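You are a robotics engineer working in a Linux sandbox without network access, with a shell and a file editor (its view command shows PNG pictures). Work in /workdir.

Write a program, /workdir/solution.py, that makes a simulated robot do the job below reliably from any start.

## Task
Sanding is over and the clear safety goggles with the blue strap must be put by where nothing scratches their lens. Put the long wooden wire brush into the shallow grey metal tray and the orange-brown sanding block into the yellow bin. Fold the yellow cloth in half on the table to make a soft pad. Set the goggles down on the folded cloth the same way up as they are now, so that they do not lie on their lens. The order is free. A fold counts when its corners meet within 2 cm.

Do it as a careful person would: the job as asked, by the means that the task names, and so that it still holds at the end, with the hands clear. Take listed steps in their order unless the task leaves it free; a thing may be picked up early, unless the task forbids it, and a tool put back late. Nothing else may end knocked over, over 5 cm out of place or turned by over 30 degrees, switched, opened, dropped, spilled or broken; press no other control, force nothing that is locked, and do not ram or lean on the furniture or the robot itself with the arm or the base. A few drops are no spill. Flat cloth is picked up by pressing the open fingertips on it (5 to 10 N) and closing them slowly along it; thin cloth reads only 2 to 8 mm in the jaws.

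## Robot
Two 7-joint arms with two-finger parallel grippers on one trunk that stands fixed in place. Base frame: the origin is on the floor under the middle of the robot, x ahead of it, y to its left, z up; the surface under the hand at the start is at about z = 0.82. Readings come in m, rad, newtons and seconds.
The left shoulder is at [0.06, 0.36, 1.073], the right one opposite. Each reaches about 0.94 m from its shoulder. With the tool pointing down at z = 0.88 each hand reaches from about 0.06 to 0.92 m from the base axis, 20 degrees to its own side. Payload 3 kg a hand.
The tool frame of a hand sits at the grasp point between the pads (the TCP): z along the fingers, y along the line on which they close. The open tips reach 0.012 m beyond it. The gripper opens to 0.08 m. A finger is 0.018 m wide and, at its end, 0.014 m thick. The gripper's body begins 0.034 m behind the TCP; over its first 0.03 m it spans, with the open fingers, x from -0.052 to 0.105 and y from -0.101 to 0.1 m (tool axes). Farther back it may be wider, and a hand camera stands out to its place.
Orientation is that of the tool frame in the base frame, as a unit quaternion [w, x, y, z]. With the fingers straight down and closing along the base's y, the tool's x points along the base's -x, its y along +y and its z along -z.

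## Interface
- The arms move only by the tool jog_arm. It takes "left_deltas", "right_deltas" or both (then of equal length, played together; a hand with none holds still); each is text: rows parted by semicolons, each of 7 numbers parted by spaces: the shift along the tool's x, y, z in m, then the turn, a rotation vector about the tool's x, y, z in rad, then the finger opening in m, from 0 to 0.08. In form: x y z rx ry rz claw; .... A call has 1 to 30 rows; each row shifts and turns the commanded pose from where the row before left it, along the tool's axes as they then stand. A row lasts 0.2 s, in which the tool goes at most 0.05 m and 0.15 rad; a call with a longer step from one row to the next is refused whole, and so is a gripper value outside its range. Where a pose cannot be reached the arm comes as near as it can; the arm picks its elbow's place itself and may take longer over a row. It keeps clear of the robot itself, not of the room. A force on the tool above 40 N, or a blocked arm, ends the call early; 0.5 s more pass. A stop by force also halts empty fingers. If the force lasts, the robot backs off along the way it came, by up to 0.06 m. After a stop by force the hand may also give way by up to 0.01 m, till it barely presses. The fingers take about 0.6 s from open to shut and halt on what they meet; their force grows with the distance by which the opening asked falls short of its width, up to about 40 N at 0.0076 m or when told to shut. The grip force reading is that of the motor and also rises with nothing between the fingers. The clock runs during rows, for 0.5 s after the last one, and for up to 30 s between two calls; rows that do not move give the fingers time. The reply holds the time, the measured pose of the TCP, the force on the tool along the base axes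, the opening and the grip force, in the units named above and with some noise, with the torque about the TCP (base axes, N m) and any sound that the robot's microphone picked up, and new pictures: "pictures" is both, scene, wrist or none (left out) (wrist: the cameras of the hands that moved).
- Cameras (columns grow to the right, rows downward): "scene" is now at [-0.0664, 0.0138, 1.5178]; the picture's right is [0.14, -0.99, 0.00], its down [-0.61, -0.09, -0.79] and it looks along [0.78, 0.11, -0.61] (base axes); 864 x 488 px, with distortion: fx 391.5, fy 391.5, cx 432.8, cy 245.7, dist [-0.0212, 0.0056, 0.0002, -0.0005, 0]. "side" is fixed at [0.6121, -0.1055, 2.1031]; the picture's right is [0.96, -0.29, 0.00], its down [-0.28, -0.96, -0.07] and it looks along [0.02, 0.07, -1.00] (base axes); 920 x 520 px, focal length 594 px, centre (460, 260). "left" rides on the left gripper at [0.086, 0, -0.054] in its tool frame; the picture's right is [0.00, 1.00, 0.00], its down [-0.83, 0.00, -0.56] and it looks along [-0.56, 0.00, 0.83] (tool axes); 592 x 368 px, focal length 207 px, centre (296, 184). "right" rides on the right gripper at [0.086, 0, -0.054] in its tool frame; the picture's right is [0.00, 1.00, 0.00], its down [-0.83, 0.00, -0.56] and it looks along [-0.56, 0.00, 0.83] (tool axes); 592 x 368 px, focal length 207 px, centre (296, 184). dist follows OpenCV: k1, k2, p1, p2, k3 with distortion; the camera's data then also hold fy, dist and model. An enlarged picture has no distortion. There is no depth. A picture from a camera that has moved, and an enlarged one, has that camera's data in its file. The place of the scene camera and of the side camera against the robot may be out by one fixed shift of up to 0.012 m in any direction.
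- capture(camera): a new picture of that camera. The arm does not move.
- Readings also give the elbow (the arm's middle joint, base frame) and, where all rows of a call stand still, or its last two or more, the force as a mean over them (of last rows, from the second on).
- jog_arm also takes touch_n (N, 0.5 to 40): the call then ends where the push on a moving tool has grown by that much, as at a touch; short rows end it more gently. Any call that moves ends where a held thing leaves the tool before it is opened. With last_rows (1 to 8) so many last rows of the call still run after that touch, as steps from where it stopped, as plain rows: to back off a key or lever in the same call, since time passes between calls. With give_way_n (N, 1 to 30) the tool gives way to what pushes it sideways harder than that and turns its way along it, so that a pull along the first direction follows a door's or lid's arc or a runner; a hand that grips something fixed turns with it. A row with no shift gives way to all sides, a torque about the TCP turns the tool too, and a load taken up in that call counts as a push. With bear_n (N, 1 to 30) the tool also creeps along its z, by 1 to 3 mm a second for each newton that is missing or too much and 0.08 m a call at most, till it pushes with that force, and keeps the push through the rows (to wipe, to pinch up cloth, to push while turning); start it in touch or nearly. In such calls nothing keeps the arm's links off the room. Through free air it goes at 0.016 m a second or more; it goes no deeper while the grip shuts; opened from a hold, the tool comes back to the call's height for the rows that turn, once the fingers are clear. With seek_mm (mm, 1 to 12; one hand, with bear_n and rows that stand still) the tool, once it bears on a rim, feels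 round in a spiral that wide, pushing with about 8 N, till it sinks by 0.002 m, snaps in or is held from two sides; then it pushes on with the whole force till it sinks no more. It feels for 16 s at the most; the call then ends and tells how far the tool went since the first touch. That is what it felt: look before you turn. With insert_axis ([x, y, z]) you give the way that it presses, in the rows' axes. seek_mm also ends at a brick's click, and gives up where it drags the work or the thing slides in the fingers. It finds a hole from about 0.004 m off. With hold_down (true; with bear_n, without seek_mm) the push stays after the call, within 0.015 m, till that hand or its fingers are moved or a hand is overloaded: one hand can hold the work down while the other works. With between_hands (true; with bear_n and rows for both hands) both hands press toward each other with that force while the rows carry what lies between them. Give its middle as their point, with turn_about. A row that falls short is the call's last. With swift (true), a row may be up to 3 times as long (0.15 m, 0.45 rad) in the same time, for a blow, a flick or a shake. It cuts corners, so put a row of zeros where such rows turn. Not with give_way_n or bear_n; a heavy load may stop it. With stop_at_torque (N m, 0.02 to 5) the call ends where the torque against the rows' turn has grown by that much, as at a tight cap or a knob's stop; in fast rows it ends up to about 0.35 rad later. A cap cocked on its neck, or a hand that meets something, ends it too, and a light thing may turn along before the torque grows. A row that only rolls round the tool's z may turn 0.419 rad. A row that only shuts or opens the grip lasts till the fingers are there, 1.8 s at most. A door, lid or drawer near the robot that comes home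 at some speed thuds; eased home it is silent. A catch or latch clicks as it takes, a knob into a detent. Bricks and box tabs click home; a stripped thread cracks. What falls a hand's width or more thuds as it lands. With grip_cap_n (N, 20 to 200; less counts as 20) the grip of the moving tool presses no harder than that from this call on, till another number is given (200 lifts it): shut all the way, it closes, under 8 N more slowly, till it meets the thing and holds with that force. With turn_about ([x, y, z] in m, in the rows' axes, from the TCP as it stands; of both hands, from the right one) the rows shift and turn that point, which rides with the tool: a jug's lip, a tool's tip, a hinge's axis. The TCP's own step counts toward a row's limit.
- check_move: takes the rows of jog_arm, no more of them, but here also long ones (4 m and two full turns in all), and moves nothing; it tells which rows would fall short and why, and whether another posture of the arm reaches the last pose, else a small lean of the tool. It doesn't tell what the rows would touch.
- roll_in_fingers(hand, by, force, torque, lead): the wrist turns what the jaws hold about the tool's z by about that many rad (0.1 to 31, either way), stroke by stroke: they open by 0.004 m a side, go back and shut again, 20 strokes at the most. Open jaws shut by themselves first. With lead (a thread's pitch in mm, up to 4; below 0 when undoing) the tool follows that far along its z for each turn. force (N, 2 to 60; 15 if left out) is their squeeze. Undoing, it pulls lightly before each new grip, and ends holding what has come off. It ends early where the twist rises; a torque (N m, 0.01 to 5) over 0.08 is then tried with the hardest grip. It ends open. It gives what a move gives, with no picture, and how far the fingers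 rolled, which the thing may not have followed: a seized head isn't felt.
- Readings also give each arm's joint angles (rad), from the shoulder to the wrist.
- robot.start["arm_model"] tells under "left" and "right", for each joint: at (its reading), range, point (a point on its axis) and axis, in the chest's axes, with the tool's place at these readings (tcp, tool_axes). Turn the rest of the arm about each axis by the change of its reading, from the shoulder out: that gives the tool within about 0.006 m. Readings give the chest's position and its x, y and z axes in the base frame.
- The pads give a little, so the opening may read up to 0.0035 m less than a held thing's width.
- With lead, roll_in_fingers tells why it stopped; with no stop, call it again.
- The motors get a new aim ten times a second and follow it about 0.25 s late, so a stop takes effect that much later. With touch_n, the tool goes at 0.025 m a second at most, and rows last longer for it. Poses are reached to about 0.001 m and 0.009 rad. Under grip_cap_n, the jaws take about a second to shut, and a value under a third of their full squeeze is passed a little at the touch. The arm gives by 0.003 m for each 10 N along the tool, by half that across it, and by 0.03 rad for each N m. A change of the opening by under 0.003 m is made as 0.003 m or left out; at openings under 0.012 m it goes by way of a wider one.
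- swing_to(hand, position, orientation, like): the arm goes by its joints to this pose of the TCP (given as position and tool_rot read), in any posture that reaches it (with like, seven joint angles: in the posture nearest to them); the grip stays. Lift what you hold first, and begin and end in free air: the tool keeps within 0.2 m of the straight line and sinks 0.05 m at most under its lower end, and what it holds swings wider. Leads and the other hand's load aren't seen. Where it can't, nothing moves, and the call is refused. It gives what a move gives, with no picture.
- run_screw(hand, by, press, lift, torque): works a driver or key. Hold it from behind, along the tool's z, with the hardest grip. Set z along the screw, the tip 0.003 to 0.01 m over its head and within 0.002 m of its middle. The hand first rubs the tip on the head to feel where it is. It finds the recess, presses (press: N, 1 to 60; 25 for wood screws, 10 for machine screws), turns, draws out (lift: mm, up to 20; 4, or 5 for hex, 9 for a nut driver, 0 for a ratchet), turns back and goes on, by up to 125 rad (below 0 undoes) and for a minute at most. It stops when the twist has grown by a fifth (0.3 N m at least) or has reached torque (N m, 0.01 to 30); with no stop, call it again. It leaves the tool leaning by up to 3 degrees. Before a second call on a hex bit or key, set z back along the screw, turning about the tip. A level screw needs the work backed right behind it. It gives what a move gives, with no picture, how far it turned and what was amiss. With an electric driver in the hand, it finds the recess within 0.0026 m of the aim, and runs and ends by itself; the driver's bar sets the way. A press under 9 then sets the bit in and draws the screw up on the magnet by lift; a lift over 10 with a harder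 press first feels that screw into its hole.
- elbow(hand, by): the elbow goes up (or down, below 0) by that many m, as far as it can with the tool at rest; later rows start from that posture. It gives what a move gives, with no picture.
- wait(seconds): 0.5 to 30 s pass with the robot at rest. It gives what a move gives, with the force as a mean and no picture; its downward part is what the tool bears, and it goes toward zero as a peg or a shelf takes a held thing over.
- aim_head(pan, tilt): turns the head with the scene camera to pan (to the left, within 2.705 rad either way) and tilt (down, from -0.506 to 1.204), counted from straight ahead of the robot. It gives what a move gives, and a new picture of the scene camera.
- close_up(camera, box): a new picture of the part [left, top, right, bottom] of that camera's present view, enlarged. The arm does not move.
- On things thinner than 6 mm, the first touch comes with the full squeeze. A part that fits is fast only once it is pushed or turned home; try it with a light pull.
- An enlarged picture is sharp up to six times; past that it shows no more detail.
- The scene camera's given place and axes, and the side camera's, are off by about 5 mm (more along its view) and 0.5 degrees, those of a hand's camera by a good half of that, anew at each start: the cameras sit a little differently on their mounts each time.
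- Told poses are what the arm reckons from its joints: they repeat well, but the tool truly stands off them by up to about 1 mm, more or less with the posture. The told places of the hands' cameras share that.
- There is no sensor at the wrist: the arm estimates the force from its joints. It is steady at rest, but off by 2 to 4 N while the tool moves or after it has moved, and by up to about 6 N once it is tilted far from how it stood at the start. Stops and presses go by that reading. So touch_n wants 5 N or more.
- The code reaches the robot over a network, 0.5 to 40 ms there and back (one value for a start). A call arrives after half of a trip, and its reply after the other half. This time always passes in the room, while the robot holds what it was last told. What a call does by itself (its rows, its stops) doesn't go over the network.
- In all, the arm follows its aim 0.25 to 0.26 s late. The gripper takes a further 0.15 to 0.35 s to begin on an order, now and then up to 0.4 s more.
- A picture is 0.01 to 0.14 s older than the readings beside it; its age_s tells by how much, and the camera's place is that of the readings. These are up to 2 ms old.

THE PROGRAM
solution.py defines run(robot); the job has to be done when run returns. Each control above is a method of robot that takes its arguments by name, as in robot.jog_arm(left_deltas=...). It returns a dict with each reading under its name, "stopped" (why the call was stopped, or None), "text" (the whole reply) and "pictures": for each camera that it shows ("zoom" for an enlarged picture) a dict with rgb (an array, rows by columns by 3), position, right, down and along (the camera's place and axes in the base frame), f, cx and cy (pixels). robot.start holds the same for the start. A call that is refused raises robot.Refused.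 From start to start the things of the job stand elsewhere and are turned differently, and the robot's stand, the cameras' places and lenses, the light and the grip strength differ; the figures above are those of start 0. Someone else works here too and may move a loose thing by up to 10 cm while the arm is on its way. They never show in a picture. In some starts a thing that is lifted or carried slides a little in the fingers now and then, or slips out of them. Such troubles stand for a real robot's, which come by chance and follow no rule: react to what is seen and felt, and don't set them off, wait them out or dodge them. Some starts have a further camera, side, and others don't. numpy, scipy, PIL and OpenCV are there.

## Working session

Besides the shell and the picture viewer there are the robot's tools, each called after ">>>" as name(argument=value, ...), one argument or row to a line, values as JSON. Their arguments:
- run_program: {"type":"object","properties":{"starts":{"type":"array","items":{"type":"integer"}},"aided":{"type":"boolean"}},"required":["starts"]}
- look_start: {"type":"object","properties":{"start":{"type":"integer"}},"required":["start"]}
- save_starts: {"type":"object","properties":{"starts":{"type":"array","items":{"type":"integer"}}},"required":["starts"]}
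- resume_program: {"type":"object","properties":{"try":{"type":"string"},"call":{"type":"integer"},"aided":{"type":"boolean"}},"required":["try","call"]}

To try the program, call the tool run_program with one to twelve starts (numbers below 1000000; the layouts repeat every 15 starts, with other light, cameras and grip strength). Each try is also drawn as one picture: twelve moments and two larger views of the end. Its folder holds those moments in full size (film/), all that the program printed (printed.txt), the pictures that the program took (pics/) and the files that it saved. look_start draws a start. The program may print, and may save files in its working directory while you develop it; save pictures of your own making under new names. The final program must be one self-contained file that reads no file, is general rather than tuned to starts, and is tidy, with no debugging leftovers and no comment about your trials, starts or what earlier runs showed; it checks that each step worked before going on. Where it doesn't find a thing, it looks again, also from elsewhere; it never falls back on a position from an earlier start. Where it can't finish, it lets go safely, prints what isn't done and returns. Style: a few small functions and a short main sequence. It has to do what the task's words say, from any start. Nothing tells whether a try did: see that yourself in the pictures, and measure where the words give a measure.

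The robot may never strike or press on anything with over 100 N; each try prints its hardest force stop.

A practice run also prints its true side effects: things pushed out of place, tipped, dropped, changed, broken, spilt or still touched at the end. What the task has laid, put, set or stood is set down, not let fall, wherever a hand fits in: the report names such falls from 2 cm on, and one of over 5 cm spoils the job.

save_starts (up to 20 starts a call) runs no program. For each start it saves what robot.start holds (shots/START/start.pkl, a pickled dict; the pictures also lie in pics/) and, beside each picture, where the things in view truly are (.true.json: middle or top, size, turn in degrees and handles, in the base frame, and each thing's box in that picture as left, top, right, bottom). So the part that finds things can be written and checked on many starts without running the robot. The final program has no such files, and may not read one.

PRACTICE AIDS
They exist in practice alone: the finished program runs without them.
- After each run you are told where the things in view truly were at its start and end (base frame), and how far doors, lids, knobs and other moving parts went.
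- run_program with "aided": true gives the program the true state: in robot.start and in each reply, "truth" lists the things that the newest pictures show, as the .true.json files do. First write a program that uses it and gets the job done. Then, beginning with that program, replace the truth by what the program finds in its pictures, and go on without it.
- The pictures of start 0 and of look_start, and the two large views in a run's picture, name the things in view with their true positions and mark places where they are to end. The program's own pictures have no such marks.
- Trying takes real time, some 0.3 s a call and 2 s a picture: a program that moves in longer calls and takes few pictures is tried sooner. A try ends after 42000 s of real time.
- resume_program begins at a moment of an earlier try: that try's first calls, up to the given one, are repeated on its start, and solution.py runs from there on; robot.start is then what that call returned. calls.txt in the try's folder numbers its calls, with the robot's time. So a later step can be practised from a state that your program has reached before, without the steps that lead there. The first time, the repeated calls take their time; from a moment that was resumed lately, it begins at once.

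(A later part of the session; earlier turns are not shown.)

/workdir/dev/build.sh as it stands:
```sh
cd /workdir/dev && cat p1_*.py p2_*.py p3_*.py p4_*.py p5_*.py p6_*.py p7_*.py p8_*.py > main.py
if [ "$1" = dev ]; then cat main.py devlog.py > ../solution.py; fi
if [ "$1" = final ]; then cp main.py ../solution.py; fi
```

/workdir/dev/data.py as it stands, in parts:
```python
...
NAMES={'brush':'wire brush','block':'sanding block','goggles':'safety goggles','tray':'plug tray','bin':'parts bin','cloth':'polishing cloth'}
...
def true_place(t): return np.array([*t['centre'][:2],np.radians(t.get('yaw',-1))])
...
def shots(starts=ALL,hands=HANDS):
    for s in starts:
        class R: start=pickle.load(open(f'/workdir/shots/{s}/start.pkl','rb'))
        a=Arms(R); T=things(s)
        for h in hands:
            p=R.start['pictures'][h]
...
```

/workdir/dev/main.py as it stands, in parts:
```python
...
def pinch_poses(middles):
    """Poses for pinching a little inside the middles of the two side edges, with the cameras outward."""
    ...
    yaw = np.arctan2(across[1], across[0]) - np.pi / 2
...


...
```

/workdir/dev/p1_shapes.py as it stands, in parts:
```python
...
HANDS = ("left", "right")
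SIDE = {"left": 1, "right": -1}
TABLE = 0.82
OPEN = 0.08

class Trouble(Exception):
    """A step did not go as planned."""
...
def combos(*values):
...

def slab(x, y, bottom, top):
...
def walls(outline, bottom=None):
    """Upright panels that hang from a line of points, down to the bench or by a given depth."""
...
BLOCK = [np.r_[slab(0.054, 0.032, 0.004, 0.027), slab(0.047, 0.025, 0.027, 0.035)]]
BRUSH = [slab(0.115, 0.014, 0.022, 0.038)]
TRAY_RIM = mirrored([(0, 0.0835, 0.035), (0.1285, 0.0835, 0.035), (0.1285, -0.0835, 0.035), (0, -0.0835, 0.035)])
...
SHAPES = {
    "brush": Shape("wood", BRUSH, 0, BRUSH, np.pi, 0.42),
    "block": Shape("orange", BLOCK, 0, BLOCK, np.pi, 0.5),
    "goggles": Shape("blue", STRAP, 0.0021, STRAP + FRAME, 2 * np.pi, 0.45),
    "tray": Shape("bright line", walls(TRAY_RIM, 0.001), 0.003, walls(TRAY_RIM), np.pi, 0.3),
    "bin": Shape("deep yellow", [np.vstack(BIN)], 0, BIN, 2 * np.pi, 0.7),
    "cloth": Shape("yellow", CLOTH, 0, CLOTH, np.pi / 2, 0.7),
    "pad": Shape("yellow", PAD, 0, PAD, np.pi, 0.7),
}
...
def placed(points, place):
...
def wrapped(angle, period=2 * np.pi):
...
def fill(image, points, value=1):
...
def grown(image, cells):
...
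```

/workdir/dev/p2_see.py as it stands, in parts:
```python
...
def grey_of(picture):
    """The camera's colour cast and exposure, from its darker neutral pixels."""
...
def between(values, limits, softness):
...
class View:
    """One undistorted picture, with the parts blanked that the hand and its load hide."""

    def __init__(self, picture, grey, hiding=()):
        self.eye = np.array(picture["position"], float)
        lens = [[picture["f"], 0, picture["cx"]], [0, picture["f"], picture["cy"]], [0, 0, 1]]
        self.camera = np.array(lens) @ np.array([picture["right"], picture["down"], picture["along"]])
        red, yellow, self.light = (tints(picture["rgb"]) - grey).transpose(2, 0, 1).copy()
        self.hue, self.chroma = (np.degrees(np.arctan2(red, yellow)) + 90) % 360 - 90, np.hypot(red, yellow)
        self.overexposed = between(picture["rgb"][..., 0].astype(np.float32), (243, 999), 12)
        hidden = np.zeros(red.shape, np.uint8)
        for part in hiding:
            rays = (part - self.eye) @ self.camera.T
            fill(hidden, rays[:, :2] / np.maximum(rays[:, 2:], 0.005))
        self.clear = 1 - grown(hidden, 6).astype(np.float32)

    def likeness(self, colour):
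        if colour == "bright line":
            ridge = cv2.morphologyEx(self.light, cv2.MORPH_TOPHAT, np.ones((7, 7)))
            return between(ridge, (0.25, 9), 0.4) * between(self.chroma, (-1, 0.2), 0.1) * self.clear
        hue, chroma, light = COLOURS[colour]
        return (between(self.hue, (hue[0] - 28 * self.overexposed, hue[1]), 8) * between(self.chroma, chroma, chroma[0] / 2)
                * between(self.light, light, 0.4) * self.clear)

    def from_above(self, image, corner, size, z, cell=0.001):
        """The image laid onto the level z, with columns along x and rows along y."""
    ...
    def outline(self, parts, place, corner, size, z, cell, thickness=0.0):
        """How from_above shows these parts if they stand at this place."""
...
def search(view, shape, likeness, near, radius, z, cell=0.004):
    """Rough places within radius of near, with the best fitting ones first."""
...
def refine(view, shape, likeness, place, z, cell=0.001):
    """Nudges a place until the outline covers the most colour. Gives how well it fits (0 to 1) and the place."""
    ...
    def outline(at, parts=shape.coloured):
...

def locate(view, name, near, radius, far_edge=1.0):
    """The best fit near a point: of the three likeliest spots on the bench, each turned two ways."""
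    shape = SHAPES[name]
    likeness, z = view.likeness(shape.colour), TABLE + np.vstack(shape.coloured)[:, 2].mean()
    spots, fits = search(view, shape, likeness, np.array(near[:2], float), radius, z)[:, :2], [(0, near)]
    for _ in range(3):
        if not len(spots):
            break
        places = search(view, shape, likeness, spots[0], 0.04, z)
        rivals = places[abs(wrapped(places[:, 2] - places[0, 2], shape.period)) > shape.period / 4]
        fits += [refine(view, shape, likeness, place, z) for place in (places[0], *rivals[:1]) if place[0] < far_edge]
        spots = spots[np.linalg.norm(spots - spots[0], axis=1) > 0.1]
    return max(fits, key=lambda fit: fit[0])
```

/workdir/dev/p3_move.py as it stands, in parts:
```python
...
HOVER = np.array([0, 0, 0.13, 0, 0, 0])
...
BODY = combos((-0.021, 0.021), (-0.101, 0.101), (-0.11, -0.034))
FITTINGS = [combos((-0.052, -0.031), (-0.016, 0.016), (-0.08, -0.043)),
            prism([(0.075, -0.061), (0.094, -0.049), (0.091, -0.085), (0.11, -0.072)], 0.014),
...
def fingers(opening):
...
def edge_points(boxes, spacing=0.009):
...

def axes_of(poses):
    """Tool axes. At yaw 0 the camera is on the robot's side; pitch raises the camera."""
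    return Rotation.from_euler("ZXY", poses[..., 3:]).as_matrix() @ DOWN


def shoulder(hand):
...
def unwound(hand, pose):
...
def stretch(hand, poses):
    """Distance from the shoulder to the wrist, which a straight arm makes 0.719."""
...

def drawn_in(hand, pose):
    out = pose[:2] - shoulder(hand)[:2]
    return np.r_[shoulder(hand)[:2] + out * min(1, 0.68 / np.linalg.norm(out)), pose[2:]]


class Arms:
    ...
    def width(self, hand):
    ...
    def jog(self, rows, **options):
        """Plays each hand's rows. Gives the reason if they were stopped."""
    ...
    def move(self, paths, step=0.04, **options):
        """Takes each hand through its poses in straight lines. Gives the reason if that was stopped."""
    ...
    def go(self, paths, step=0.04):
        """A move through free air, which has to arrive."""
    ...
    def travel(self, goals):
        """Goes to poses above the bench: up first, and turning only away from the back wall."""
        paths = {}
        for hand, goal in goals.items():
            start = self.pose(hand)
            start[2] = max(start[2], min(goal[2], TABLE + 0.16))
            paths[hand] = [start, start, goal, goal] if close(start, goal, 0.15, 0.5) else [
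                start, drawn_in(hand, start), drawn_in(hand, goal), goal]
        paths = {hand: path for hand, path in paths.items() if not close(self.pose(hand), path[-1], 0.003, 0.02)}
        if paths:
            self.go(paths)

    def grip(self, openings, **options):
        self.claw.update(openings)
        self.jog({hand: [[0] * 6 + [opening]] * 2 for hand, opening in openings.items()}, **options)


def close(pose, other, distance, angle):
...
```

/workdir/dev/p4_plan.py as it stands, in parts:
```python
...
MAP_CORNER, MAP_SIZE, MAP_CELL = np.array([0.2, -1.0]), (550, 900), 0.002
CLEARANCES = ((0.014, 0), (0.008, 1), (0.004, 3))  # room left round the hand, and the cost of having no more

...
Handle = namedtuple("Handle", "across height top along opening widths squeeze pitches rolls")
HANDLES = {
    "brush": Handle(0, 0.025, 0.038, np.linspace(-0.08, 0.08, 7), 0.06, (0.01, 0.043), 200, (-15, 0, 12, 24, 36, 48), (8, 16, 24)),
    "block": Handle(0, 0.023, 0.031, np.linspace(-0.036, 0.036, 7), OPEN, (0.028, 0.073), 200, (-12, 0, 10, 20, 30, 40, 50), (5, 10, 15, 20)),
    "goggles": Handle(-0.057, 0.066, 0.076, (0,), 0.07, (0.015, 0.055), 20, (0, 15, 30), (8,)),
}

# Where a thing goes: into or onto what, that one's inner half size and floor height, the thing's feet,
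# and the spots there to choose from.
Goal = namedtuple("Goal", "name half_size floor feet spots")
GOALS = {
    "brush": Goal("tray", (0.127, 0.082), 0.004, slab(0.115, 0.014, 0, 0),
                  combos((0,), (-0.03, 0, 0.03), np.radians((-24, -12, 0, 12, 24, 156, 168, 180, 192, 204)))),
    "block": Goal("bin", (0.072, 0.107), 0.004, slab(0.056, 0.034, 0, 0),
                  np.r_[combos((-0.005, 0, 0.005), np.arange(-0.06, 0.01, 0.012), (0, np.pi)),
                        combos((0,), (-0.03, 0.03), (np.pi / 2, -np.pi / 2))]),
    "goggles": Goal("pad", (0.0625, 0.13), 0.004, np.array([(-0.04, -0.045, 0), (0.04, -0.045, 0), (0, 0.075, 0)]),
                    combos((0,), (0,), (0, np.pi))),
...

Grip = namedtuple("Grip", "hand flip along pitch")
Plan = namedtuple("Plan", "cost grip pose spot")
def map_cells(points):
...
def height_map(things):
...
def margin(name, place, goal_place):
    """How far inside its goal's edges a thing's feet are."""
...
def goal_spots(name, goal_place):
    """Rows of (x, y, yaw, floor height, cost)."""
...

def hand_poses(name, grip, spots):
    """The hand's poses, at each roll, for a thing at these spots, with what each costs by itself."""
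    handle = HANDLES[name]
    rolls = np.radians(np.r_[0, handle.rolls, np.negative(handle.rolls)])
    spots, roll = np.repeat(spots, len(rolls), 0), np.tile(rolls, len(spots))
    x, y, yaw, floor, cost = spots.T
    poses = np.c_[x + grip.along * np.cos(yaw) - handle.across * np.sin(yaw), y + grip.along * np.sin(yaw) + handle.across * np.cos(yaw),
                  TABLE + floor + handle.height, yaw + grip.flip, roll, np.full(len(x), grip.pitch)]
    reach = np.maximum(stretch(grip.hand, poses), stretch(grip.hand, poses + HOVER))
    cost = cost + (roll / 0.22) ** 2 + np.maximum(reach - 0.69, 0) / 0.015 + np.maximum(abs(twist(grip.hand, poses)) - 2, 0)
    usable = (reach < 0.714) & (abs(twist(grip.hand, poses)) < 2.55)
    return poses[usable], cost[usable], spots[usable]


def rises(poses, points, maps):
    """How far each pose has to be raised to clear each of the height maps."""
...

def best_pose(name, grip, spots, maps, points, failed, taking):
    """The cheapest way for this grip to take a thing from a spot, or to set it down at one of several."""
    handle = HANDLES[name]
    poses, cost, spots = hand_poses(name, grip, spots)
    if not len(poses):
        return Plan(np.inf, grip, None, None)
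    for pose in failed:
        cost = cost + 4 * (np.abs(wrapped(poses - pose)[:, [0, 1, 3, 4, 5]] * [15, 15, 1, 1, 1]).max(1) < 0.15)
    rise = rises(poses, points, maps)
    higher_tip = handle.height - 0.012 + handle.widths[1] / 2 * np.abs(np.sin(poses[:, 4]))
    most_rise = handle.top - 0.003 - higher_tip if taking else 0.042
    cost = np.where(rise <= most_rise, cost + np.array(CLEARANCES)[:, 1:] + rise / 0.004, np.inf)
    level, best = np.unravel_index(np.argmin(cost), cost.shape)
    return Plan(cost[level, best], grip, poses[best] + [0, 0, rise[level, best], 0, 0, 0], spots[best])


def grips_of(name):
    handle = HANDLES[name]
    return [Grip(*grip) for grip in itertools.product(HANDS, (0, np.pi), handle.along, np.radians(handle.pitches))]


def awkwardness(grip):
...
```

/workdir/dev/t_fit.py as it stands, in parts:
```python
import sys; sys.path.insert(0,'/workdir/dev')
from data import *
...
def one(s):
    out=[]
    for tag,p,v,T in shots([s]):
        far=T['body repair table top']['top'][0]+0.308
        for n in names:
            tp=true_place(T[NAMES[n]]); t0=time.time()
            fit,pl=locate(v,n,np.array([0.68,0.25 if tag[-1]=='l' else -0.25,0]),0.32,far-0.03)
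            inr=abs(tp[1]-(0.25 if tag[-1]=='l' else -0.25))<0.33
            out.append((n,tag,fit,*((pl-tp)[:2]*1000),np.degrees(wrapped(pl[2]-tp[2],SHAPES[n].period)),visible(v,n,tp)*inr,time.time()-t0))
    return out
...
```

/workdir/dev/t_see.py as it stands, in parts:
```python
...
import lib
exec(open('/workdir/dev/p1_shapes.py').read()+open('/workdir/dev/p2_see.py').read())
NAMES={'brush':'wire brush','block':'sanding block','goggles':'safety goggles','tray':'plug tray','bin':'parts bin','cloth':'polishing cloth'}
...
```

View /tmp/m.jpg

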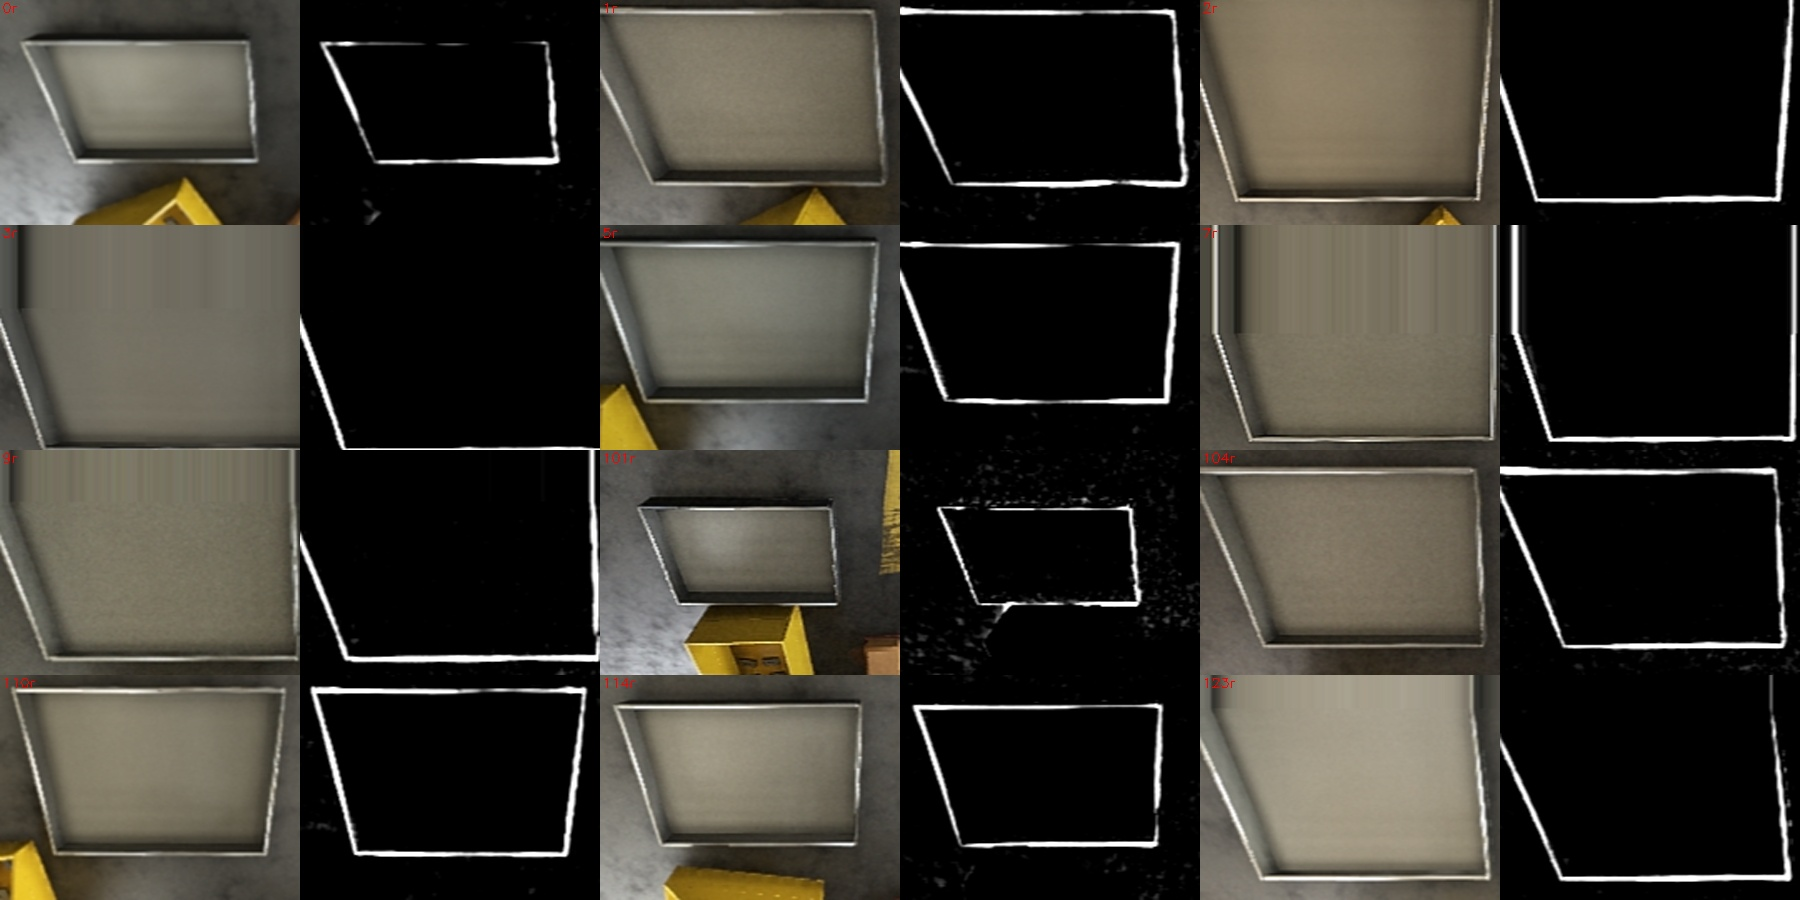

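View /tmp/m2.jpg

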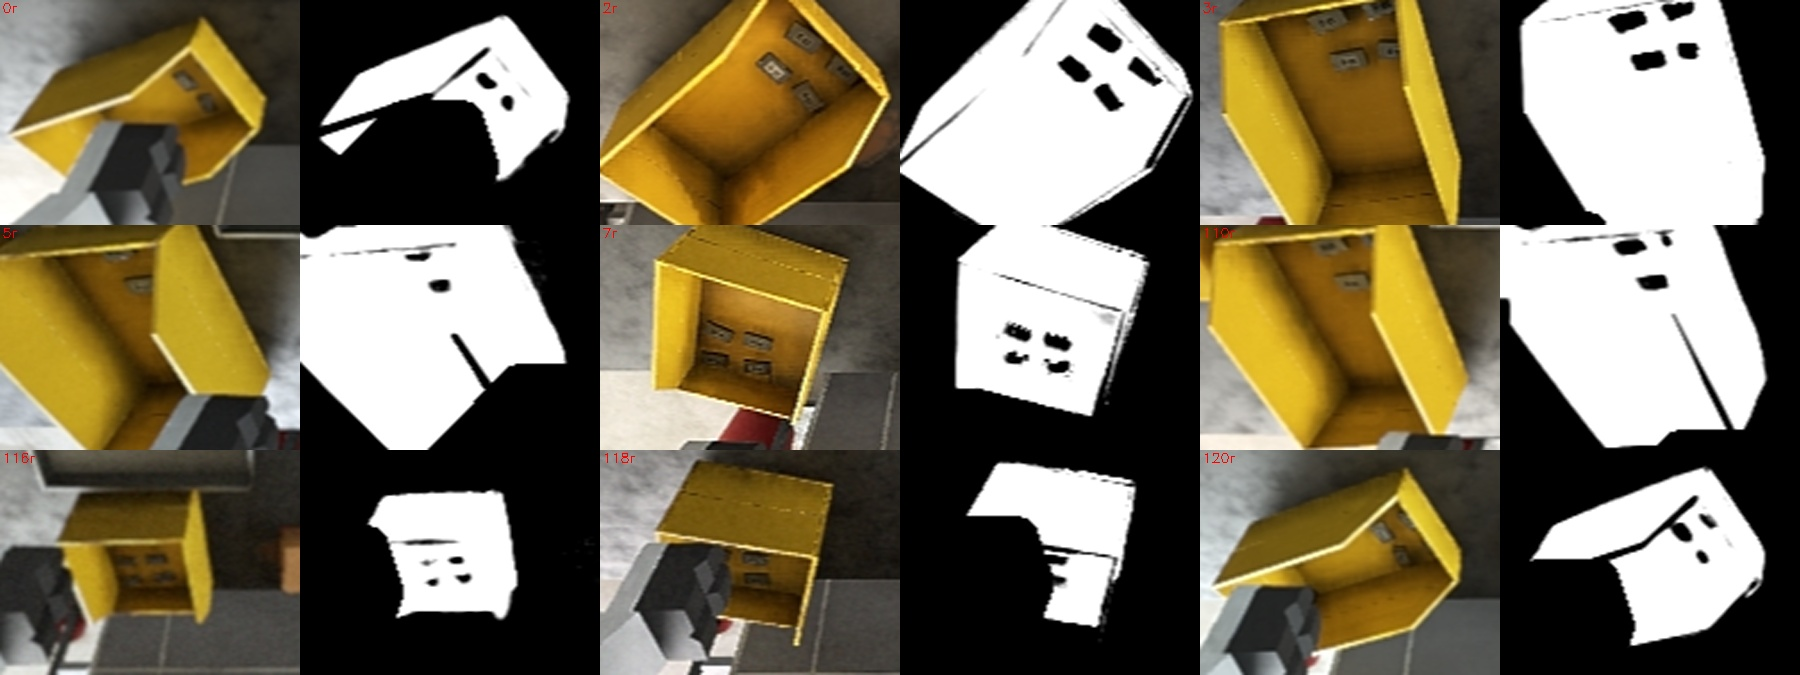

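```bash
cd /workdir && python3 - <<'E'
def sub(f,*pairs):
    s=open(f).read()
    for a,b in zip(pairs[::2],pairs[1::2]):
        assert a in s,(f,a); s=s.replace(a,b)
    open(f,'w').write(s)
sub('dev/p1_shapes.py',
 'BRUSH = [slab(0.115, 0.014, 0.022, 0.038)]','BRUSH = [np.r_[slab(0.115, 0.014, 0.026, 0.034), slab(0.111, 0.01, 0.022, 0.038)]]',
 'np.pi, 0.42)','np.pi, 0.5)','2 * np.pi, 0.45)','2 * np.pi, 0.5)','walls(TRAY_RIM), np.pi, 0.3)','walls(TRAY_RIM), np.pi, 0.5)',
 'BIN, 2 * np.pi, 0.7)','BIN, 2 * np.pi, 0.65)','PAD, np.pi, 0.7)','PAD, np.pi, 0.45)')
sub('dev/p2_see.py',
 '''return between(ridge, (0.25, 9), 0.4) * between(self.chroma, (-1, 0.2), 0.1) * self.clear''',
 '''return grown(between(ridge, (0.25, 9), 0.4) * between(self.chroma, (-1, 0.2), 0.1), 1) * self.clear''',
 '''            fill(hidden, rays[:, :2] / np.maximum(rays[:, 2:], 0.005))
''','''            if rays[:, 2].max() > 0:
                fill(hidden, rays[:, :2] / np.maximum(rays[:, 2:], 0.005))
''',
 'with the parts blanked that the hand and its load hide','with the parts blanked that the hands and their loads hide')
s=open('dev/p2_see.py').read(); i=s.index('def locate(')
s=s[:i]+'''def locate(view, name, near, radius, far_edge):
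    """The best fit on the bench near a place: at the three likeliest spots, each turned two ways."""
    shape = SHAPES[name]
    likeness, z = view.likeness(shape.colour), TABLE + np.vstack(shape.coloured)[:, 2].mean()
    fit, place = refine(view, shape, likeness, near, z)
    fits = [(fit + 0.03, place)]
    spots = search(view, shape, likeness, near[:2], radius, z)[:, :2]
    while len(spots) and len(fits) < 6:
        places = search(view, shape, likeness, spots[0], 0.06, z)
        rivals = places[abs(wrapped(places[:, 2] - places[0, 2], shape.period)) > shape.period / 4]
        fits += [refine(view, shape, likeness, place, z) for place in (places[0], *rivals[:1])]
        spots = spots[np.linalg.norm(spots - spots[0], axis=1) > 0.1]
    return max(((fit * (place[0] < far_edge - 0.02), place) for fit, place in fits), key=lambda fit: fit[0])
'''
open('dev/p2_see.py','w').write(s)
sub('dev/p3_move.py',
 '''FITTINGS = [''','''WRIST = slab(0.055, 0.055, -0.3, -0.11)
FITTINGS = [''',
 '''def drawn_in(hand, pose):
    out = pose[:2] - shoulder(hand)[:2]
    return np.r_[shoulder(hand)[:2] + out * min(1, 0.68 / np.linalg.norm(out)), pose[2:]]
''','''def route(hand, start, goal):
    """The poses on the way to a goal. Far moves and wide turns are made away from the back wall."""
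    def drawn_in(pose):
        out = pose[:2] - shoulder(hand)[:2]
        return np.r_[shoulder(hand)[:2] + out * min(1, 0.68 / np.linalg.norm(out)), pose[2:]]

    middle = [start, goal] if close(start, goal, 0.15, 0.5) else [drawn_in(start), drawn_in(goal)]
    return np.array([unwound(hand, pose) for pose in (start, *middle, goal)])
''',
 '''        """Goes to poses above the bench: up first, and turning only away from the back wall."""
        paths = {}
        for hand, goal in goals.items():
            start = self.pose(hand)
            start[2] = max(start[2], min(goal[2], TABLE + 0.16))
            paths[hand] = [start, start, goal, goal] if close(start, goal, 0.15, 0.5) else [
                start, drawn_in(hand, start), drawn_in(hand, goal), goal]
        paths = {hand: path for hand, path in paths.items() if not close(self.pose(hand), path[-1], 0.003, 0.02)}
        if paths:
            self.go(paths)
''','''        """Goes to poses above the bench, straight up first."""
        paths = {}
        for hand, goal in goals.items():
            start, goal = self.pose(hand), np.array(goal, float)
            if not close(start, goal, 0.005, 0.03):
                start[2] = max(start[2], min(goal[2], TABLE + 0.16))
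                paths[hand] = route(hand, start, goal)
        if paths:
            self.go(paths)
''',
 '''        self.claw.update(openings)
        self.jog({hand: [[0] * 6 + [opening]] * 2 for hand, opening in openings.items()}, **options)
''','''        self.claw.update(openings)
        self.jog({hand: [[0] * 6 + [opening]] * 2 for hand, opening in openings.items()}, **options)
''')
sub('dev/p4_plan.py',
 '''    "goggles": Handle(-0.057, 0.066, 0.076, (0,), 0.07, (0.015, 0.055), 20, (0, 15, 30), (8,)),
}
''','''    "goggles": Handle(-0.057, 0.066, 0.076, (0,), 0.07, (0.015, 0.055), 20, (0, 15, 30), (8,)),
}
FINGERTIPS = Handle(0, 0.05, 0.052, (-0.015, 0), 0.012, (0, 0), 200, (-35, -25, 25, 35, 45, 55), ())
''',
 '"hand flip along pitch"','"hand handle flip along pitch"',
 '''def hand_poses(name, grip, spots):''','''def hand_poses(grip, spots):''',
 '''    handle = HANDLES[name]
    rolls''','''    handle = grip.handle
    rolls''',
 '''def best_pose(name, grip, spots, maps, points, failed, taking):''','''def best_pose(grip, spots, maps, points, failed, taking):''',
 '''    handle = HANDLES[name]
    poses, cost, spots = hand_poses(name, grip, spots)''','''    handle = grip.handle
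    poses, cost, spots = hand_poses(grip, spots)''',
 '''def grips_of(name):
    handle = HANDLES[name]
    return [Grip(*grip) for grip in itertools.product(HANDS, (0, np.pi)''','''def grips_of(handle):
    return [Grip(*grip) for grip in itertools.product(HANDS, [handle], (0, np.pi)''',
 '''Goal = namedtuple("Goal", "name half_size floor feet spots")''','''Goal = namedtuple("Goal", "name half_size floor feet slack spots")''',
 'slab(0.115, 0.014, 0, 0),','slab(0.115, 0.014, 0, 0), 0.003,','slab(0.056, 0.034, 0, 0),','slab(0.056, 0.034, 0, 0), 0.03,','(0, 0.075, 0)]),','(0, 0.075, 0)]), 0.003,',
 '''the thing's feet,
# and the spots there to choose from.''','''the thing's feet,
# how far over the edge they may seem to be, and the spots there to choose from.''')
E
cat > dev/p5_bench.py <<'E'


# ---------------------------------------------------------------- the bench

WATCH = {"left": (0.44, 0.56, 1.2, -0.6, 0, 0), "right": (0.44, -0.62, 1.2, 0.6, 0, 0)}
SURVEY = ({"left": (0.44, 0.24, 1.22, 0, 0, -0.17), "right": (0.46, -0.27, 1.22, 0, 0, -0.17)},
          {"left": (0.7, 0.27, 1.15, 0, 0, 0), "right": (0.72, -0.28, 1.15, 0, 0, 0)},
          {"left": (0.42, 0.08, 1.12, 0.6, 0, 0), "right": (0.58, -0.55, 1.15, 0.9, 0, 0)})
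MAP_X = MAP_CORNER[0] + MAP_CELL * np.arange(MAP_SIZE[0])


def coloured_cells(views):
    """The map's cells that look yellow or blue."""
    return np.any([view.from_above(view.likeness(colour), MAP_CORNER, MAP_SIZE, TABLE, MAP_CELL) > 0.5
                   for view in views for colour in ("yellow", "deep yellow", "blue")], 0)


def far_edge_of(views):
    """The bench's far edge, which shows against the yellow cabinet behind it."""
    cells = cv2.morphologyEx(np.uint8(coloured_cells(views)), cv2.MORPH_CLOSE, np.ones((7, 7)))
    rows = cells[cells[:, MAP_X > 1.12].mean(1) > 0.6]
    if len(rows) < 20:
        return None
    return np.percentile([MAP_X[(row == 0) & (MAP_X < 1.12)].max() for row in rows], 30)


class Bench:
    """What is known of the things on the bench, and the looks that keep it up to date."""

    def __init__(self, robot):
        self.robot, self.arms = robot, Arms(robot)
        self.grey = {hand: grey_of(robot.start["pictures"][hand]) for hand in HANDS}
        self.names = ["cloth", "bin", "tray", "block", "brush", "goggles"]
        self.places, self.held, self.failed = {}, {}, []
        self.far_edge, self.fixtures = None, None

    def view(self, hand):
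        hiding = []
        for each in HANDS:
            pose = self.arms.pose(each)
            parts = [BODY] + fingers(self.arms.width(each)) + (self.held[each].parts if each in self.held else [])
            hiding += [pose[:3] + part @ axes_of(pose).T for part in parts + ([] if each == hand else [WRIST] + FITTINGS)]
        return View(self.robot.capture(camera=hand)["pictures"][hand], self.grey[hand], hiding)

    def loose(self):
        return [name for name in self.names if name not in [load.name for load in self.held.values()]]

    def find(self, name, views, anywhere=False):
        """Finds a thing near its last place or anywhere in these views. Tells whether it was seen."""
        if not anywhere and name not in self.places:
            return False
        fits = [locate(view, name, np.array([self.far_edge - 0.3, view.eye[1], 0]), 0.34, self.far_edge) if anywhere
                else locate(view, name, self.places[name], 0.12, self.far_edge) for view in views]
        fit, place = max(fits, key=lambda fit: fit[0])
        if fit > SHAPES[name].least_fit:
            self.places[name] = place
        return fit > SHAPES[name].least_fit

    def follow(self, views, names):
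        """Notes the new place of those things that are clearly seen to have been moved."""
        for name in set(names) & set(self.loose()) & set(self.places):
            old = self.places[name]
            fit, place = max((locate(view, name, old, 0.12, self.far_edge) for view in views), key=lambda fit: fit[0])
            if fit > SHAPES[name].least_fit + 0.12 and np.linalg.norm(place[:2] - old[:2]) > 0.02:
                self.places[name] = place

    def look(self, hand, names):
        """Looks for things with this hand's camera, and for those that it misses with the other one."""
        view = self.view(hand)
        self.follow([view], [name for name, place in self.places.items()
                             if name not in names and np.linalg.norm(place[:2] - self.arms.pose(hand)[:2]) < 0.25])
        missed = [name for name in names if not self.find(name, [view])]
        if missed:
            view = self.view(OTHER[hand])
            missed = [name for name in missed if not self.find(name, [view])]
        return not missed

    def survey(self, names):
        """Looks over the whole bench, from other places too while one of these things stays unseen."""
        for stations in SURVEY:
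            self.arms.travel(stations)
            views = [self.view(hand) for hand in HANDS]
            self.far_edge = self.far_edge or far_edge_of(views)
            if self.far_edge:
                self.follow(views, set(self.names) - set(names))
                names = [name for name in names if not (self.find(name, views) or self.find(name, views, anywhere=True))]
                if self.fixtures is None and "cloth" in self.places and "bin" in self.places:
                    self.map_fixtures(views)
                if not names and self.fixtures is not None:
                    return
        raise Trouble("cannot see the " + " or the ".join(names or ["bench"]))

    def map_fixtures(self, views):
        """Maps the other coloured things, the bench's front lip and the wall behind it."""
        known = sum(view.outline([np.vstack(SHAPES[name].solid)], place, MAP_CORNER, MAP_SIZE, TABLE, MAP_CELL, 0.02)
                    for view in views for name, place in self.places.items())
        others = cv2.morphologyEx(np.uint8(coloured_cells(views) & (known == 0)), cv2.MORPH_OPEN, np.ones((9, 9)))
        self.fixtures = np.float32(TABLE + 0.042 * others * (MAP_X < self.far_edge - 0.02))
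        self.fixtures[:, MAP_X < self.far_edge - 0.597] = TABLE + 0.066
        self.fixtures[:, MAP_X > self.far_edge + 0.072] = 2

    def maps(self, rooms, name=None):
        """Heights that the hand has to stay above: one map for each room left round all but the named thing."""
        things = {other: self.places[other] for other in self.loose() if other in self.places and other not in ("cloth", "pad")}
        own = grown(height_map({name: things.pop(name)}), 2) + 0.002 if name in things else 0
        others = np.maximum(height_map(things), self.fixtures)
        return [np.maximum(own, np.maximum(grown(others + (others > TABLE + 0.01) * np.float32(room / 2), round(room / MAP_CELL)), TABLE + 0.003))
                for room in rooms]

    def free_spots(self, name, towards):
        """Bare places on the bench to put a thing by, cheapest where it is near and well in reach of a shoulder."""
        taken = np.float32(self.fixtures > TABLE + 0.01)
        for other, place in self.places.items():
            if other != name:
                fill(taken, (placed(np.vstack(SHAPES[other].solid), place)[:, :2] - MAP_CORNER) / MAP_CELL)
        room = cv2.distanceTransform(np.uint8(taken == 0), cv2.DIST_L2, 5) * MAP_CELL
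        sideways = [place[1] for place in self.places.values()]
        spots = combos(np.arange(self.far_edge - 0.55, self.far_edge - 0.05, 0.02), np.arange(min(sideways), max(sideways), 0.02),
                       np.radians(np.arange(0, 360, 30)))
        rim = box_points(name) @ [1, 1j, 0]
        rims = (spots[:, 0] + 1j * spots[:, 1])[:, None] + np.exp(1j * spots[:, 2:]) * np.unique(rim)
        free = room[map_cells(np.dstack([rims.real, rims.imag]))].min(1)
        cost = (np.maximum(np.linalg.norm(spots[:, :2] - towards[:2], axis=1) - 0.74, 0) / 0.025 + np.maximum(0.035 - free, 0) / 0.01
                + np.linalg.norm(spots[:, :2] - self.places[name][:2], axis=1) / 0.1)
        spots = np.c_[spots, np.zeros(len(spots)), cost][(free > 0.012) & (rims.real.max(1) < self.far_edge - 0.01)]
        return spots[np.argsort(spots[:, 4])[:80]]
E
cat > dev/p6_job.py <<'E'


# ---------------------------------------------------------------- taking and putting

Load = namedtuple("Load", "name grip height parts points")


def planner(bench, name, handle):
    """Gives a function that finds a grip's best pose at some spots, on the bench as it now is."""
    maps, points = bench.maps(CLEARANCES, name), hand_points(handle.opening)
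    return lambda grip, spots, taking=False: best_pose(grip, spots, maps, points, bench.failed, taking)


def ranked(bench, plans):
    """The plans that can be done, best first; the one that a hand already hovers over is favoured."""
    return sorted((plan._replace(cost=plan.cost + awkwardness(plan.grip) - 0.7 * close(plan.pose + HOVER, bench.arms.pose(plan.grip.hand), 0.03, 0.2))
                   for plan in plans if np.isfinite(plan.cost)), key=lambda plan: plan.cost)


def plan_dragging(bench, name):
    """Where the fingertips can press on top of a thing, with the hand leaning out toward it."""
    best, place, plans = planner(bench, name, FINGERTIPS), bench.places[name], []
    for grip in grips_of(FINGERTIPS):
        out = place[:2] - shoulder(grip.hand)[:2]
        plans.append(best(grip, np.array([[*place[:2], np.arctan2(out[1], out[0]), 0, 0]]), True))
    plans = ranked(bench, plans)
    if not plans:
        raise Trouble(f"no hand reaches the {name}")
    return plans[0]


def plan_taking(bench, name):
    """The best grip for the whole way, or for putting the thing by where a better grip can be had."""
    best, grips = planner(bench, name, HANDLES[name]), grips_of(HANDLES[name])
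    here, there = np.r_[bench.places[name], 0, 0][None], goal_spots(name, bench.places[GOALS[name].name])
    takes = ranked(bench, [best(grip, here, True) for grip in grips])
    if not takes:
        return plan_dragging(bench, name)
    direct = min((take._replace(cost=take.cost + best(take.grip, there).cost) for take in takes), key=lambda plan: plan.cost)
    if direct.cost > 7:
        last = min((best(grip, there) for grip in grips), key=lambda plan: plan.cost + awkwardness(plan.grip))
        if not np.isfinite(last.cost):
            raise Trouble(f"no pose reaches the {GOALS[name].name}")
        spots = bench.free_spots(name, shoulder(last.grip.hand))
        relay = min((take._replace(cost=take.cost + best(take.grip, spots).cost, spot=shoulder(last.grip.hand)) for take in takes[:25]),
                    key=lambda plan: plan.cost)
        if relay.cost + last.cost + awkwardness(last.grip) + 3 < direct.cost:
            return relay
    return direct._replace(spot=None) if np.isfinite(direct.cost) else plan_dragging(bench, name)


def plan_putting(bench, hand, towards):
    load = bench.held[hand]
    spots = goal_spots(load.name, bench.places[GOALS[load.name].name]) if towards is None else bench.free_spots(load.name, towards)
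    spots[:, 3] += load.height
    plan = planner(bench, load.name, load.grip.handle)(load.grip, spots)
    if not np.isfinite(plan.cost):
        raise Trouble(f"no pose to set the {load.name} down")
    return plan


def hover_over(bench, name):
    """Hovers over the planned grip and looks again, until what it sees no longer changes the plan."""
    arms, plan = bench.arms, plan_taking(bench, name)
    for _ in range(5):
        hand = plan.grip.hand
        arms.travel({OTHER[hand]: WATCH[OTHER[hand]]})
        arms.travel({hand: plan.pose + HOVER})
        if not bench.look(hand, [name]):
            bench.failed.append(plan.pose)
            raise Trouble(f"the {name} is not seen from above")
        plan = plan_taking(bench, name)
        if close(arms.pose(plan.grip.hand), plan.pose + HOVER, 0.025, 0.18):
            arms.claw[hand] = plan.grip.handle.opening
            arms.go({hand: [plan.pose + HOVER]})
            return plan
    raise Trouble("the plan keeps changing")


def drag(bench, name, plan):
    """Draws a thing toward a free spot, with the fingertips pressed on its top."""
    arms, hand = bench.arms, plan.grip.hand
    way = bench.free_spots(name, shoulder(hand))[0, :2] - bench.places[name][:2]
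    way = np.r_[way * min(1, 0.09 / np.linalg.norm(way)), 0, 0, 0, 0]
    arms.move({hand: [plan.pose + HOVER * 0.1]}, 0.005, touch_n=8)
    arms.move({hand: [plan.pose - HOVER * 0.08]}, 0.002, touch_n=6)
    pressed = arms.pose(hand) - HOVER * 0.015
    arms.move({hand: [pressed, pressed + way]}, 0.006)
    arms.go({hand: [pressed + way + HOVER]}, 0.025)


def take(bench, name, plan):
    """Goes down, grips the thing and checks that it is in the jaws."""
    arms, hand, handle = bench.arms, plan.grip.hand, plan.grip.handle
    if arms.move({hand: [plan.pose]}, 0.005, touch_n=8) and arms.pose(hand)[2] > plan.pose[2] + 0.004:
        bench.failed.append(plan.pose)
        raise Trouble(f"the hand met something on its way down to the {name}")
    arms.grip({hand: 0}, grip_cap_n=handle.squeeze)
    if not handle.widths[0] < arms.width(hand) < handle.widths[1]:
        raise Trouble(f"the jaws missed the {name}")
    level = plan.pose * [1, 1, 1, 1, 0, 1]
    *parts, points = [(placed(part, bench.places[name]) - level[:3]) @ axes_of(level) for part in SHAPES[name].solid + [box_points(name)]]
    bench.held[hand] = Load(name, plan.grip, plan.pose[2] - TABLE - handle.height, parts, points)


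def carry(bench, hand, pose):
    """Brings the load over a pose, no higher than it takes to clear what stands on the way."""
    load, way = bench.held[hand], route(hand, bench.arms.pose(hand), pose)
    poses = np.linspace(way[:-1], way[1:], 15).reshape(-1, 6) * [1, 1, 0, 1, 1, 1]
    height = rises(poses, np.r_[hand_points(load.grip.handle.opening), load.points], bench.maps([0.02])).max() + 0.02
    bench.arms.travel({hand: np.r_[pose[:2], np.clip(height, pose[2] + 0.03, pose[2] + 0.14), pose[3:]]})
    if bench.arms.width(hand) < load.grip.handle.widths[0]:
        raise Trouble(f"the {load.name} slipped out")


def put(bench, hand, towards):
    """Sets the held thing down in its goal, or on a free spot towards a point, and lets go."""
    arms, name = bench.arms, bench.held[hand].name
    for _ in range(3):
        carry(bench, hand, plan_putting(bench, hand, towards).pose)
        if towards is None:
            bench.look(hand, [GOALS[name].name])
        plan = plan_putting(bench, hand, towards)
        carry(bench, hand, plan.pose)
        (arms.move({hand: [plan.pose + HOVER * 0.15]}, 0.005, touch_n=8)
         or arms.move({hand: [plan.pose - HOVER * 0.02]}, 0.002, touch_n=5))
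        if arms.pose(hand)[2] < plan.pose[2] + 0.018:
            arms.grip({hand: HANDLES[name].opening})
            bench.places[name] = plan.spot[:3]
            del bench.held[hand]
            return arms.go({hand: [plan.pose + HOVER]}, 0.025)
        bench.failed.append(plan.pose)
    raise Trouble(f"something is in the way under the {name}")


def let_go(bench):
    """Sets down whatever is still held, on a free spot if one is in reach, and lifts the open hands."""
    arms = bench.arms
    for hand in HANDS:
        if hand in bench.held and arms.width(hand) > 0.008:
            try:
                put(bench, hand, shoulder(hand))
            except Trouble:
                arms.move({hand: [np.r_[arms.pose(hand)[:2], TABLE + 0.02, arms.pose(hand)[3:]]]}, 0.004, touch_n=6)
        bench.held.pop(hand, None)
        if arms.claw[hand] < 0.03:
            arms.grip({hand: OPEN})
        if arms.pose(hand)[2] < TABLE + 0.14:
            arms.move({hand: [arms.pose(hand) + HOVER]}, 0.025)


def in_goal(bench, name):
    goal = GOALS[name]
    return margin(name, bench.places[name], bench.places[goal.name]) > -goal.slack


def put_away(bench, name):
    """Brings a thing to its goal, in as many grips as it takes, until it is seen there."""
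    pair = [name, GOALS[name].name]
    reason, seen = f"the {name} is not seen in its place", all(each in bench.places for each in pair)
    for _ in range(7):
        try:
            if not seen:
                bench.survey(pair)
                seen = True
            if in_goal(bench, name):
                return
            plan = hover_over(bench, name)
            if plan.grip.handle is FINGERTIPS:
                drag(bench, name, plan)
            else:
                take(bench, name, plan)
                put(bench, plan.grip.hand, plan.spot)
            seen = bench.look(plan.grip.hand, pair if in_goal(bench, name) else [name])
        except Trouble as trouble:
            print(f"{name}: {trouble}")
            reason, seen = trouble, False
            let_go(bench)
    if not (seen and in_goal(bench, name)):
        raise Trouble(reason)
E
python3 - <<'E'
def sub(f,*pairs):
    s=open(f).read()
    for a,b in zip(pairs[::2],pairs[1::2]):
        assert a in s,(f,a); s=s.replace(a,b)
    open(f,'w').write(s)
import os; os.chdir('/workdir')
sub('dev/p1_shapes.py','''SIDE = {"left": 1, "right": -1}
''','''SIDE = {"left": 1, "right": -1}
OTHER = {"left": "right", "right": "left"}
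''')
sub('dev/p3_move.py','''def axes_of(''','''def hand_points(opening):
    return edge_points([BODY] + FITTINGS + fingers(opening))


def box_points(name):
    """Points along the edges of the box round a thing, from the bench up."""
    points = np.vstack(SHAPES[name].solid)
    return edge_points([combos(*np.c_[points.min(0) * [1, 1, 0], points.max(0)])], 0.02)


def axes_of(''')
sub('dev/p4_plan.py','''CLEARANCES = ((0.014, 0), (0.008, 1), (0.004, 3))  # room left round the hand, and the cost of having no more''',
'''CLEARANCES, CLEARANCE_COSTS = (0.014, 0.008, 0.004), np.array([[0], [1], [3]])  # room left round the hand''',
'cost + np.array(CLEARANCES)[:, 1:] + rise','cost + CLEARANCE_COSTS + rise')
E
cat > dev/t_plan.py <<'E'
import sys,time; sys.path.insert(0,'/workdir/dev')
from data import *
def mk(s):
    class R: start=pickle.load(open(f'/workdir/shots/{s}/start.pkl','rb'))
    b=Bench(R); T=things(s)
    b.places={n:true_place(T[k]) for n,k in NAMES.items()}
    views=[x[2] for x in shots([s])]
    b.true_far=T['body repair table top']['top'][0]+0.308; b.seen_far=far_edge_of(views); b.far_edge=b.true_far-0.005
    b.map_fixtures(views)
    return b
def f(p): return f"{p.cost:4.1f} {p.grip.hand[0]} s{p.grip.along*1000:3.0f} ypr {np.degrees(wrapped(p.pose[[3,5,4]])).round()} z{(p.pose[2]-TABLE)*1000:3.0f} r{stretch(p.grip.hand,p.pose):.3f}"
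def sim(b,name):
    out=[]
    for k in range(4):
        t0=time.time()
        try:
            p=plan_taking(b,name); h=p.grip.hand; dt=time.time()-t0
            if p.grip.handle is FINGERTIPS:
                way=b.free_spots(name,shoulder(h))[0,:2]-b.places[name][:2]; way*=min(1,0.09/np.linalg.norm(way)); b.places[name]=b.places[name]+[*way,0]
                out.append(f'DRAG {f(p)} by {way.round(3)}'); continue
            b.held[h]=Load(name,p.grip,p.pose[2]-TABLE-HANDLES[name].height,[],[])
            q=plan_putting(b,h,p.spot)
        except Trouble as e: out.append(str(e)); b.held={}; break
        out.append(f'take {f(p)} -> {"goal" if p.spot is None else "RELAY "+str(q.spot[:2].round(2))} {f(q)} ({dt:.1f}s)'); b.held={}; b.places[name]=q.spot[:3]
        if p.spot is None: break
    return out
if __name__=='__main__':
  for s in eval(sys.argv[1]):
    b=mk(s); print('==',s,'far err',b.seen_far and round(b.seen_far-b.true_far,3))
    for name in (sys.argv[2].split(',') if len(sys.argv)>2 else ('block','brush','goggles')):
        if name=='goggles': c=b.places.pop('cloth'); b.places['pad']=c+[0.05,0,0]; b.names[0]='pad'
        for o in sim(b,name): print('  ',name[:5],o)
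E
sh dev/build.sh; python3 dev/t_plan.py '[11,13]' block; python3 dev/t_plan.py 'range(15)' goggles | grep == | tr '\n' ' '; sed -i 's/0.32,far-0.03)/0.34,far)/' dev/t_fit.py; python3 dev/t_fit.py tray,brush
cat > /tmp/cl.py <<'E'
import sys; sys.path.insert(0,'/workdir/dev')
from t_plan import *
for s in range(15):
    b=mk(s); place=b.places['cloth']; o=[]
    mid={h:placed([0,0.13*SIDE[h],0],place)[:2] for h in HANDS}
    poses,fw=pinch_poses(mid)
    for h in HANDS:
        P=np.array([poses[h]+[fw[0]*a,fw[1]*a,u,0,0,0] for a,u in ((0,0.013),(0.09,0.024))])
        R=rises(P,hand_points(0.06),b.maps([0.002,0.008,0.02,0.03]))
        o.append((R*1000).round().astype(int).T.tolist())
    print(s,o)
E
python3 /tmp/cl.py
```

```text
== 11 far err -0.012
   block take  3.6 r s 24 ypr [-177.   30.    0.] z 23 r0.685 -> RELAY [ 0.82 -0.22]  2.5 r s 24 ypr [120.  30.   0.] z 23 r0.659 (0.4s)
   block take 10.8 r s 12 ypr [-60.  10.   5.] z 23 r0.681 -> goal 10.5 r s 12 ypr [ 92.  10. -20.] z 39 r0.712 (0.6s)
== 13 far err -0.016
   block DRAG  1.7 r s-15 ypr [ 18. -35.   0.] z 52 r0.692 by [-0.089 -0.015]
   block take  5.6 r s-36 ypr [-57.   0.   5.] z 23 r0.691 -> goal  4.4 r s-36 ypr [ 75.   0. -15.] z 29 r0.704 (0.1s)
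== 0 far err -0.008 == 1 far err -0.01 == 2 far err -0.006 == 3 far err -0.004 == 4 far err -0.014 == 5 far err 0.0 == 6 far err -0.012 == 7 far err -0.008 == 8 far err -0.004 == 9 far err -0.012 == 10 far err -0.002 == 11 far err -0.012 == 12 far err -0.002 == 13 far err -0.016 == 14 far err -0.004 == tray good 54 fit pct [0.27 0.36 0.46 0.56 0.75] err95 [5.  5.  0.1] time 0.56
  worst false 132l:0.47(-1,25,0)v0.0 117l:0.39(-46,71,-90)v0.0 102l:0.38(-2,36,0)v0.0 128l:0.35(-48,80,-90)v0.0 124l:0.34(-1,29,0)v0.0 109l:0.32(0,45,0)v0.0 115l:0.31(-78,286,0)v0.0
  missed
== brush good 89 fit pct [0.37 0.68 0.77 0.82 0.9 ] err95 [7.5 6.5 1.3] time 0.42
  worst false 120r:0.60(-33,-39,0)v0.0 5r:0.60(-51,-25,1)v0.0 105r:0.59(-32,-36,0)v0.0 125r:0.58(-38,-19,3)v0.0 135r:0.54(-34,-41,1)v0.0 0r:0.53(-53,-59,1)v0.0 124r:0.50(-62,-35,2)v0.0
  missed 2r:0.38(24,-18,2)v0.9
0 [[[1, 1, 1, 9], [0, 0, 0, 32]], [[1, 1, 1, 1], [0, 0, 0, 0]]]
1 [[[1, 1, 1, 1], [0, 0, 0, 0]], [[1, 1, 1, 1], [0, 0, 0, 0]]]
2 [[[1, 1, 1, 3], [0, 0, 0, 0]], [[1, 1, 1, 1], [0, 0, 0, 0]]]
3 [[[1, 1, 1, 1], [0, 0, 0, 0]], [[1, 1, 1, 1], [0, 0, 0, 0]]]
4 [[[1, 1, 1, 1], [0, 0, 0, 0]], [[1, 1, 1, 1], [0, 0, 0, 0]]]
5 [[[1, 1, 1, 1], [0, 0, 27, 40]], [[1, 1, 1, 1], [0, 0, 0, 0]]]
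6 [[[1, 1, 1, 1], [0, 0, 0, 0]], [[1, 1, 1, 1], [0, 0, 0, 0]]]
7 [[[1, 1, 1, 1], [0, 0, 0, 0]], [[1, 1, 1, 1], [0, 0, 0, 0]]]
8 [[[1, 1, 1, 1], [0, 29, 35, 40]], [[1, 1, 1, 1], [0, 0, 0, 0]]]
9 [[[1, 1, 1, 1], [0, 0, 0, 0]], [[1, 1, 1, 1], [0, 0, 0, 0]]]
10 [[[1, 1, 1, 1], [0, 0, 0, 0]], [[1, 1, 1, 1], [0, 0, 0, 0]]]
11 [[[1, 1, 1, 1], [0, 0, 0, 0]], [[1, 1, 1, 1], [0, 0, 0, 0]]]
12 [[[1, 1, 1, 1], [0, 0, 0, 15]], [[1, 1, 1, 1], [0, 0, 0, 0]]]
13 [[[1, 1, 1, 1], [0, 0, 0, 0]], [[1, 1, 1, 1], [0, 0, 0, 0]]]
14 [[[1, 1, 1, 1], [0, 0, 0, 0]], [[1, 1, 1, 1], [0, 0, 32, 37]]]
```

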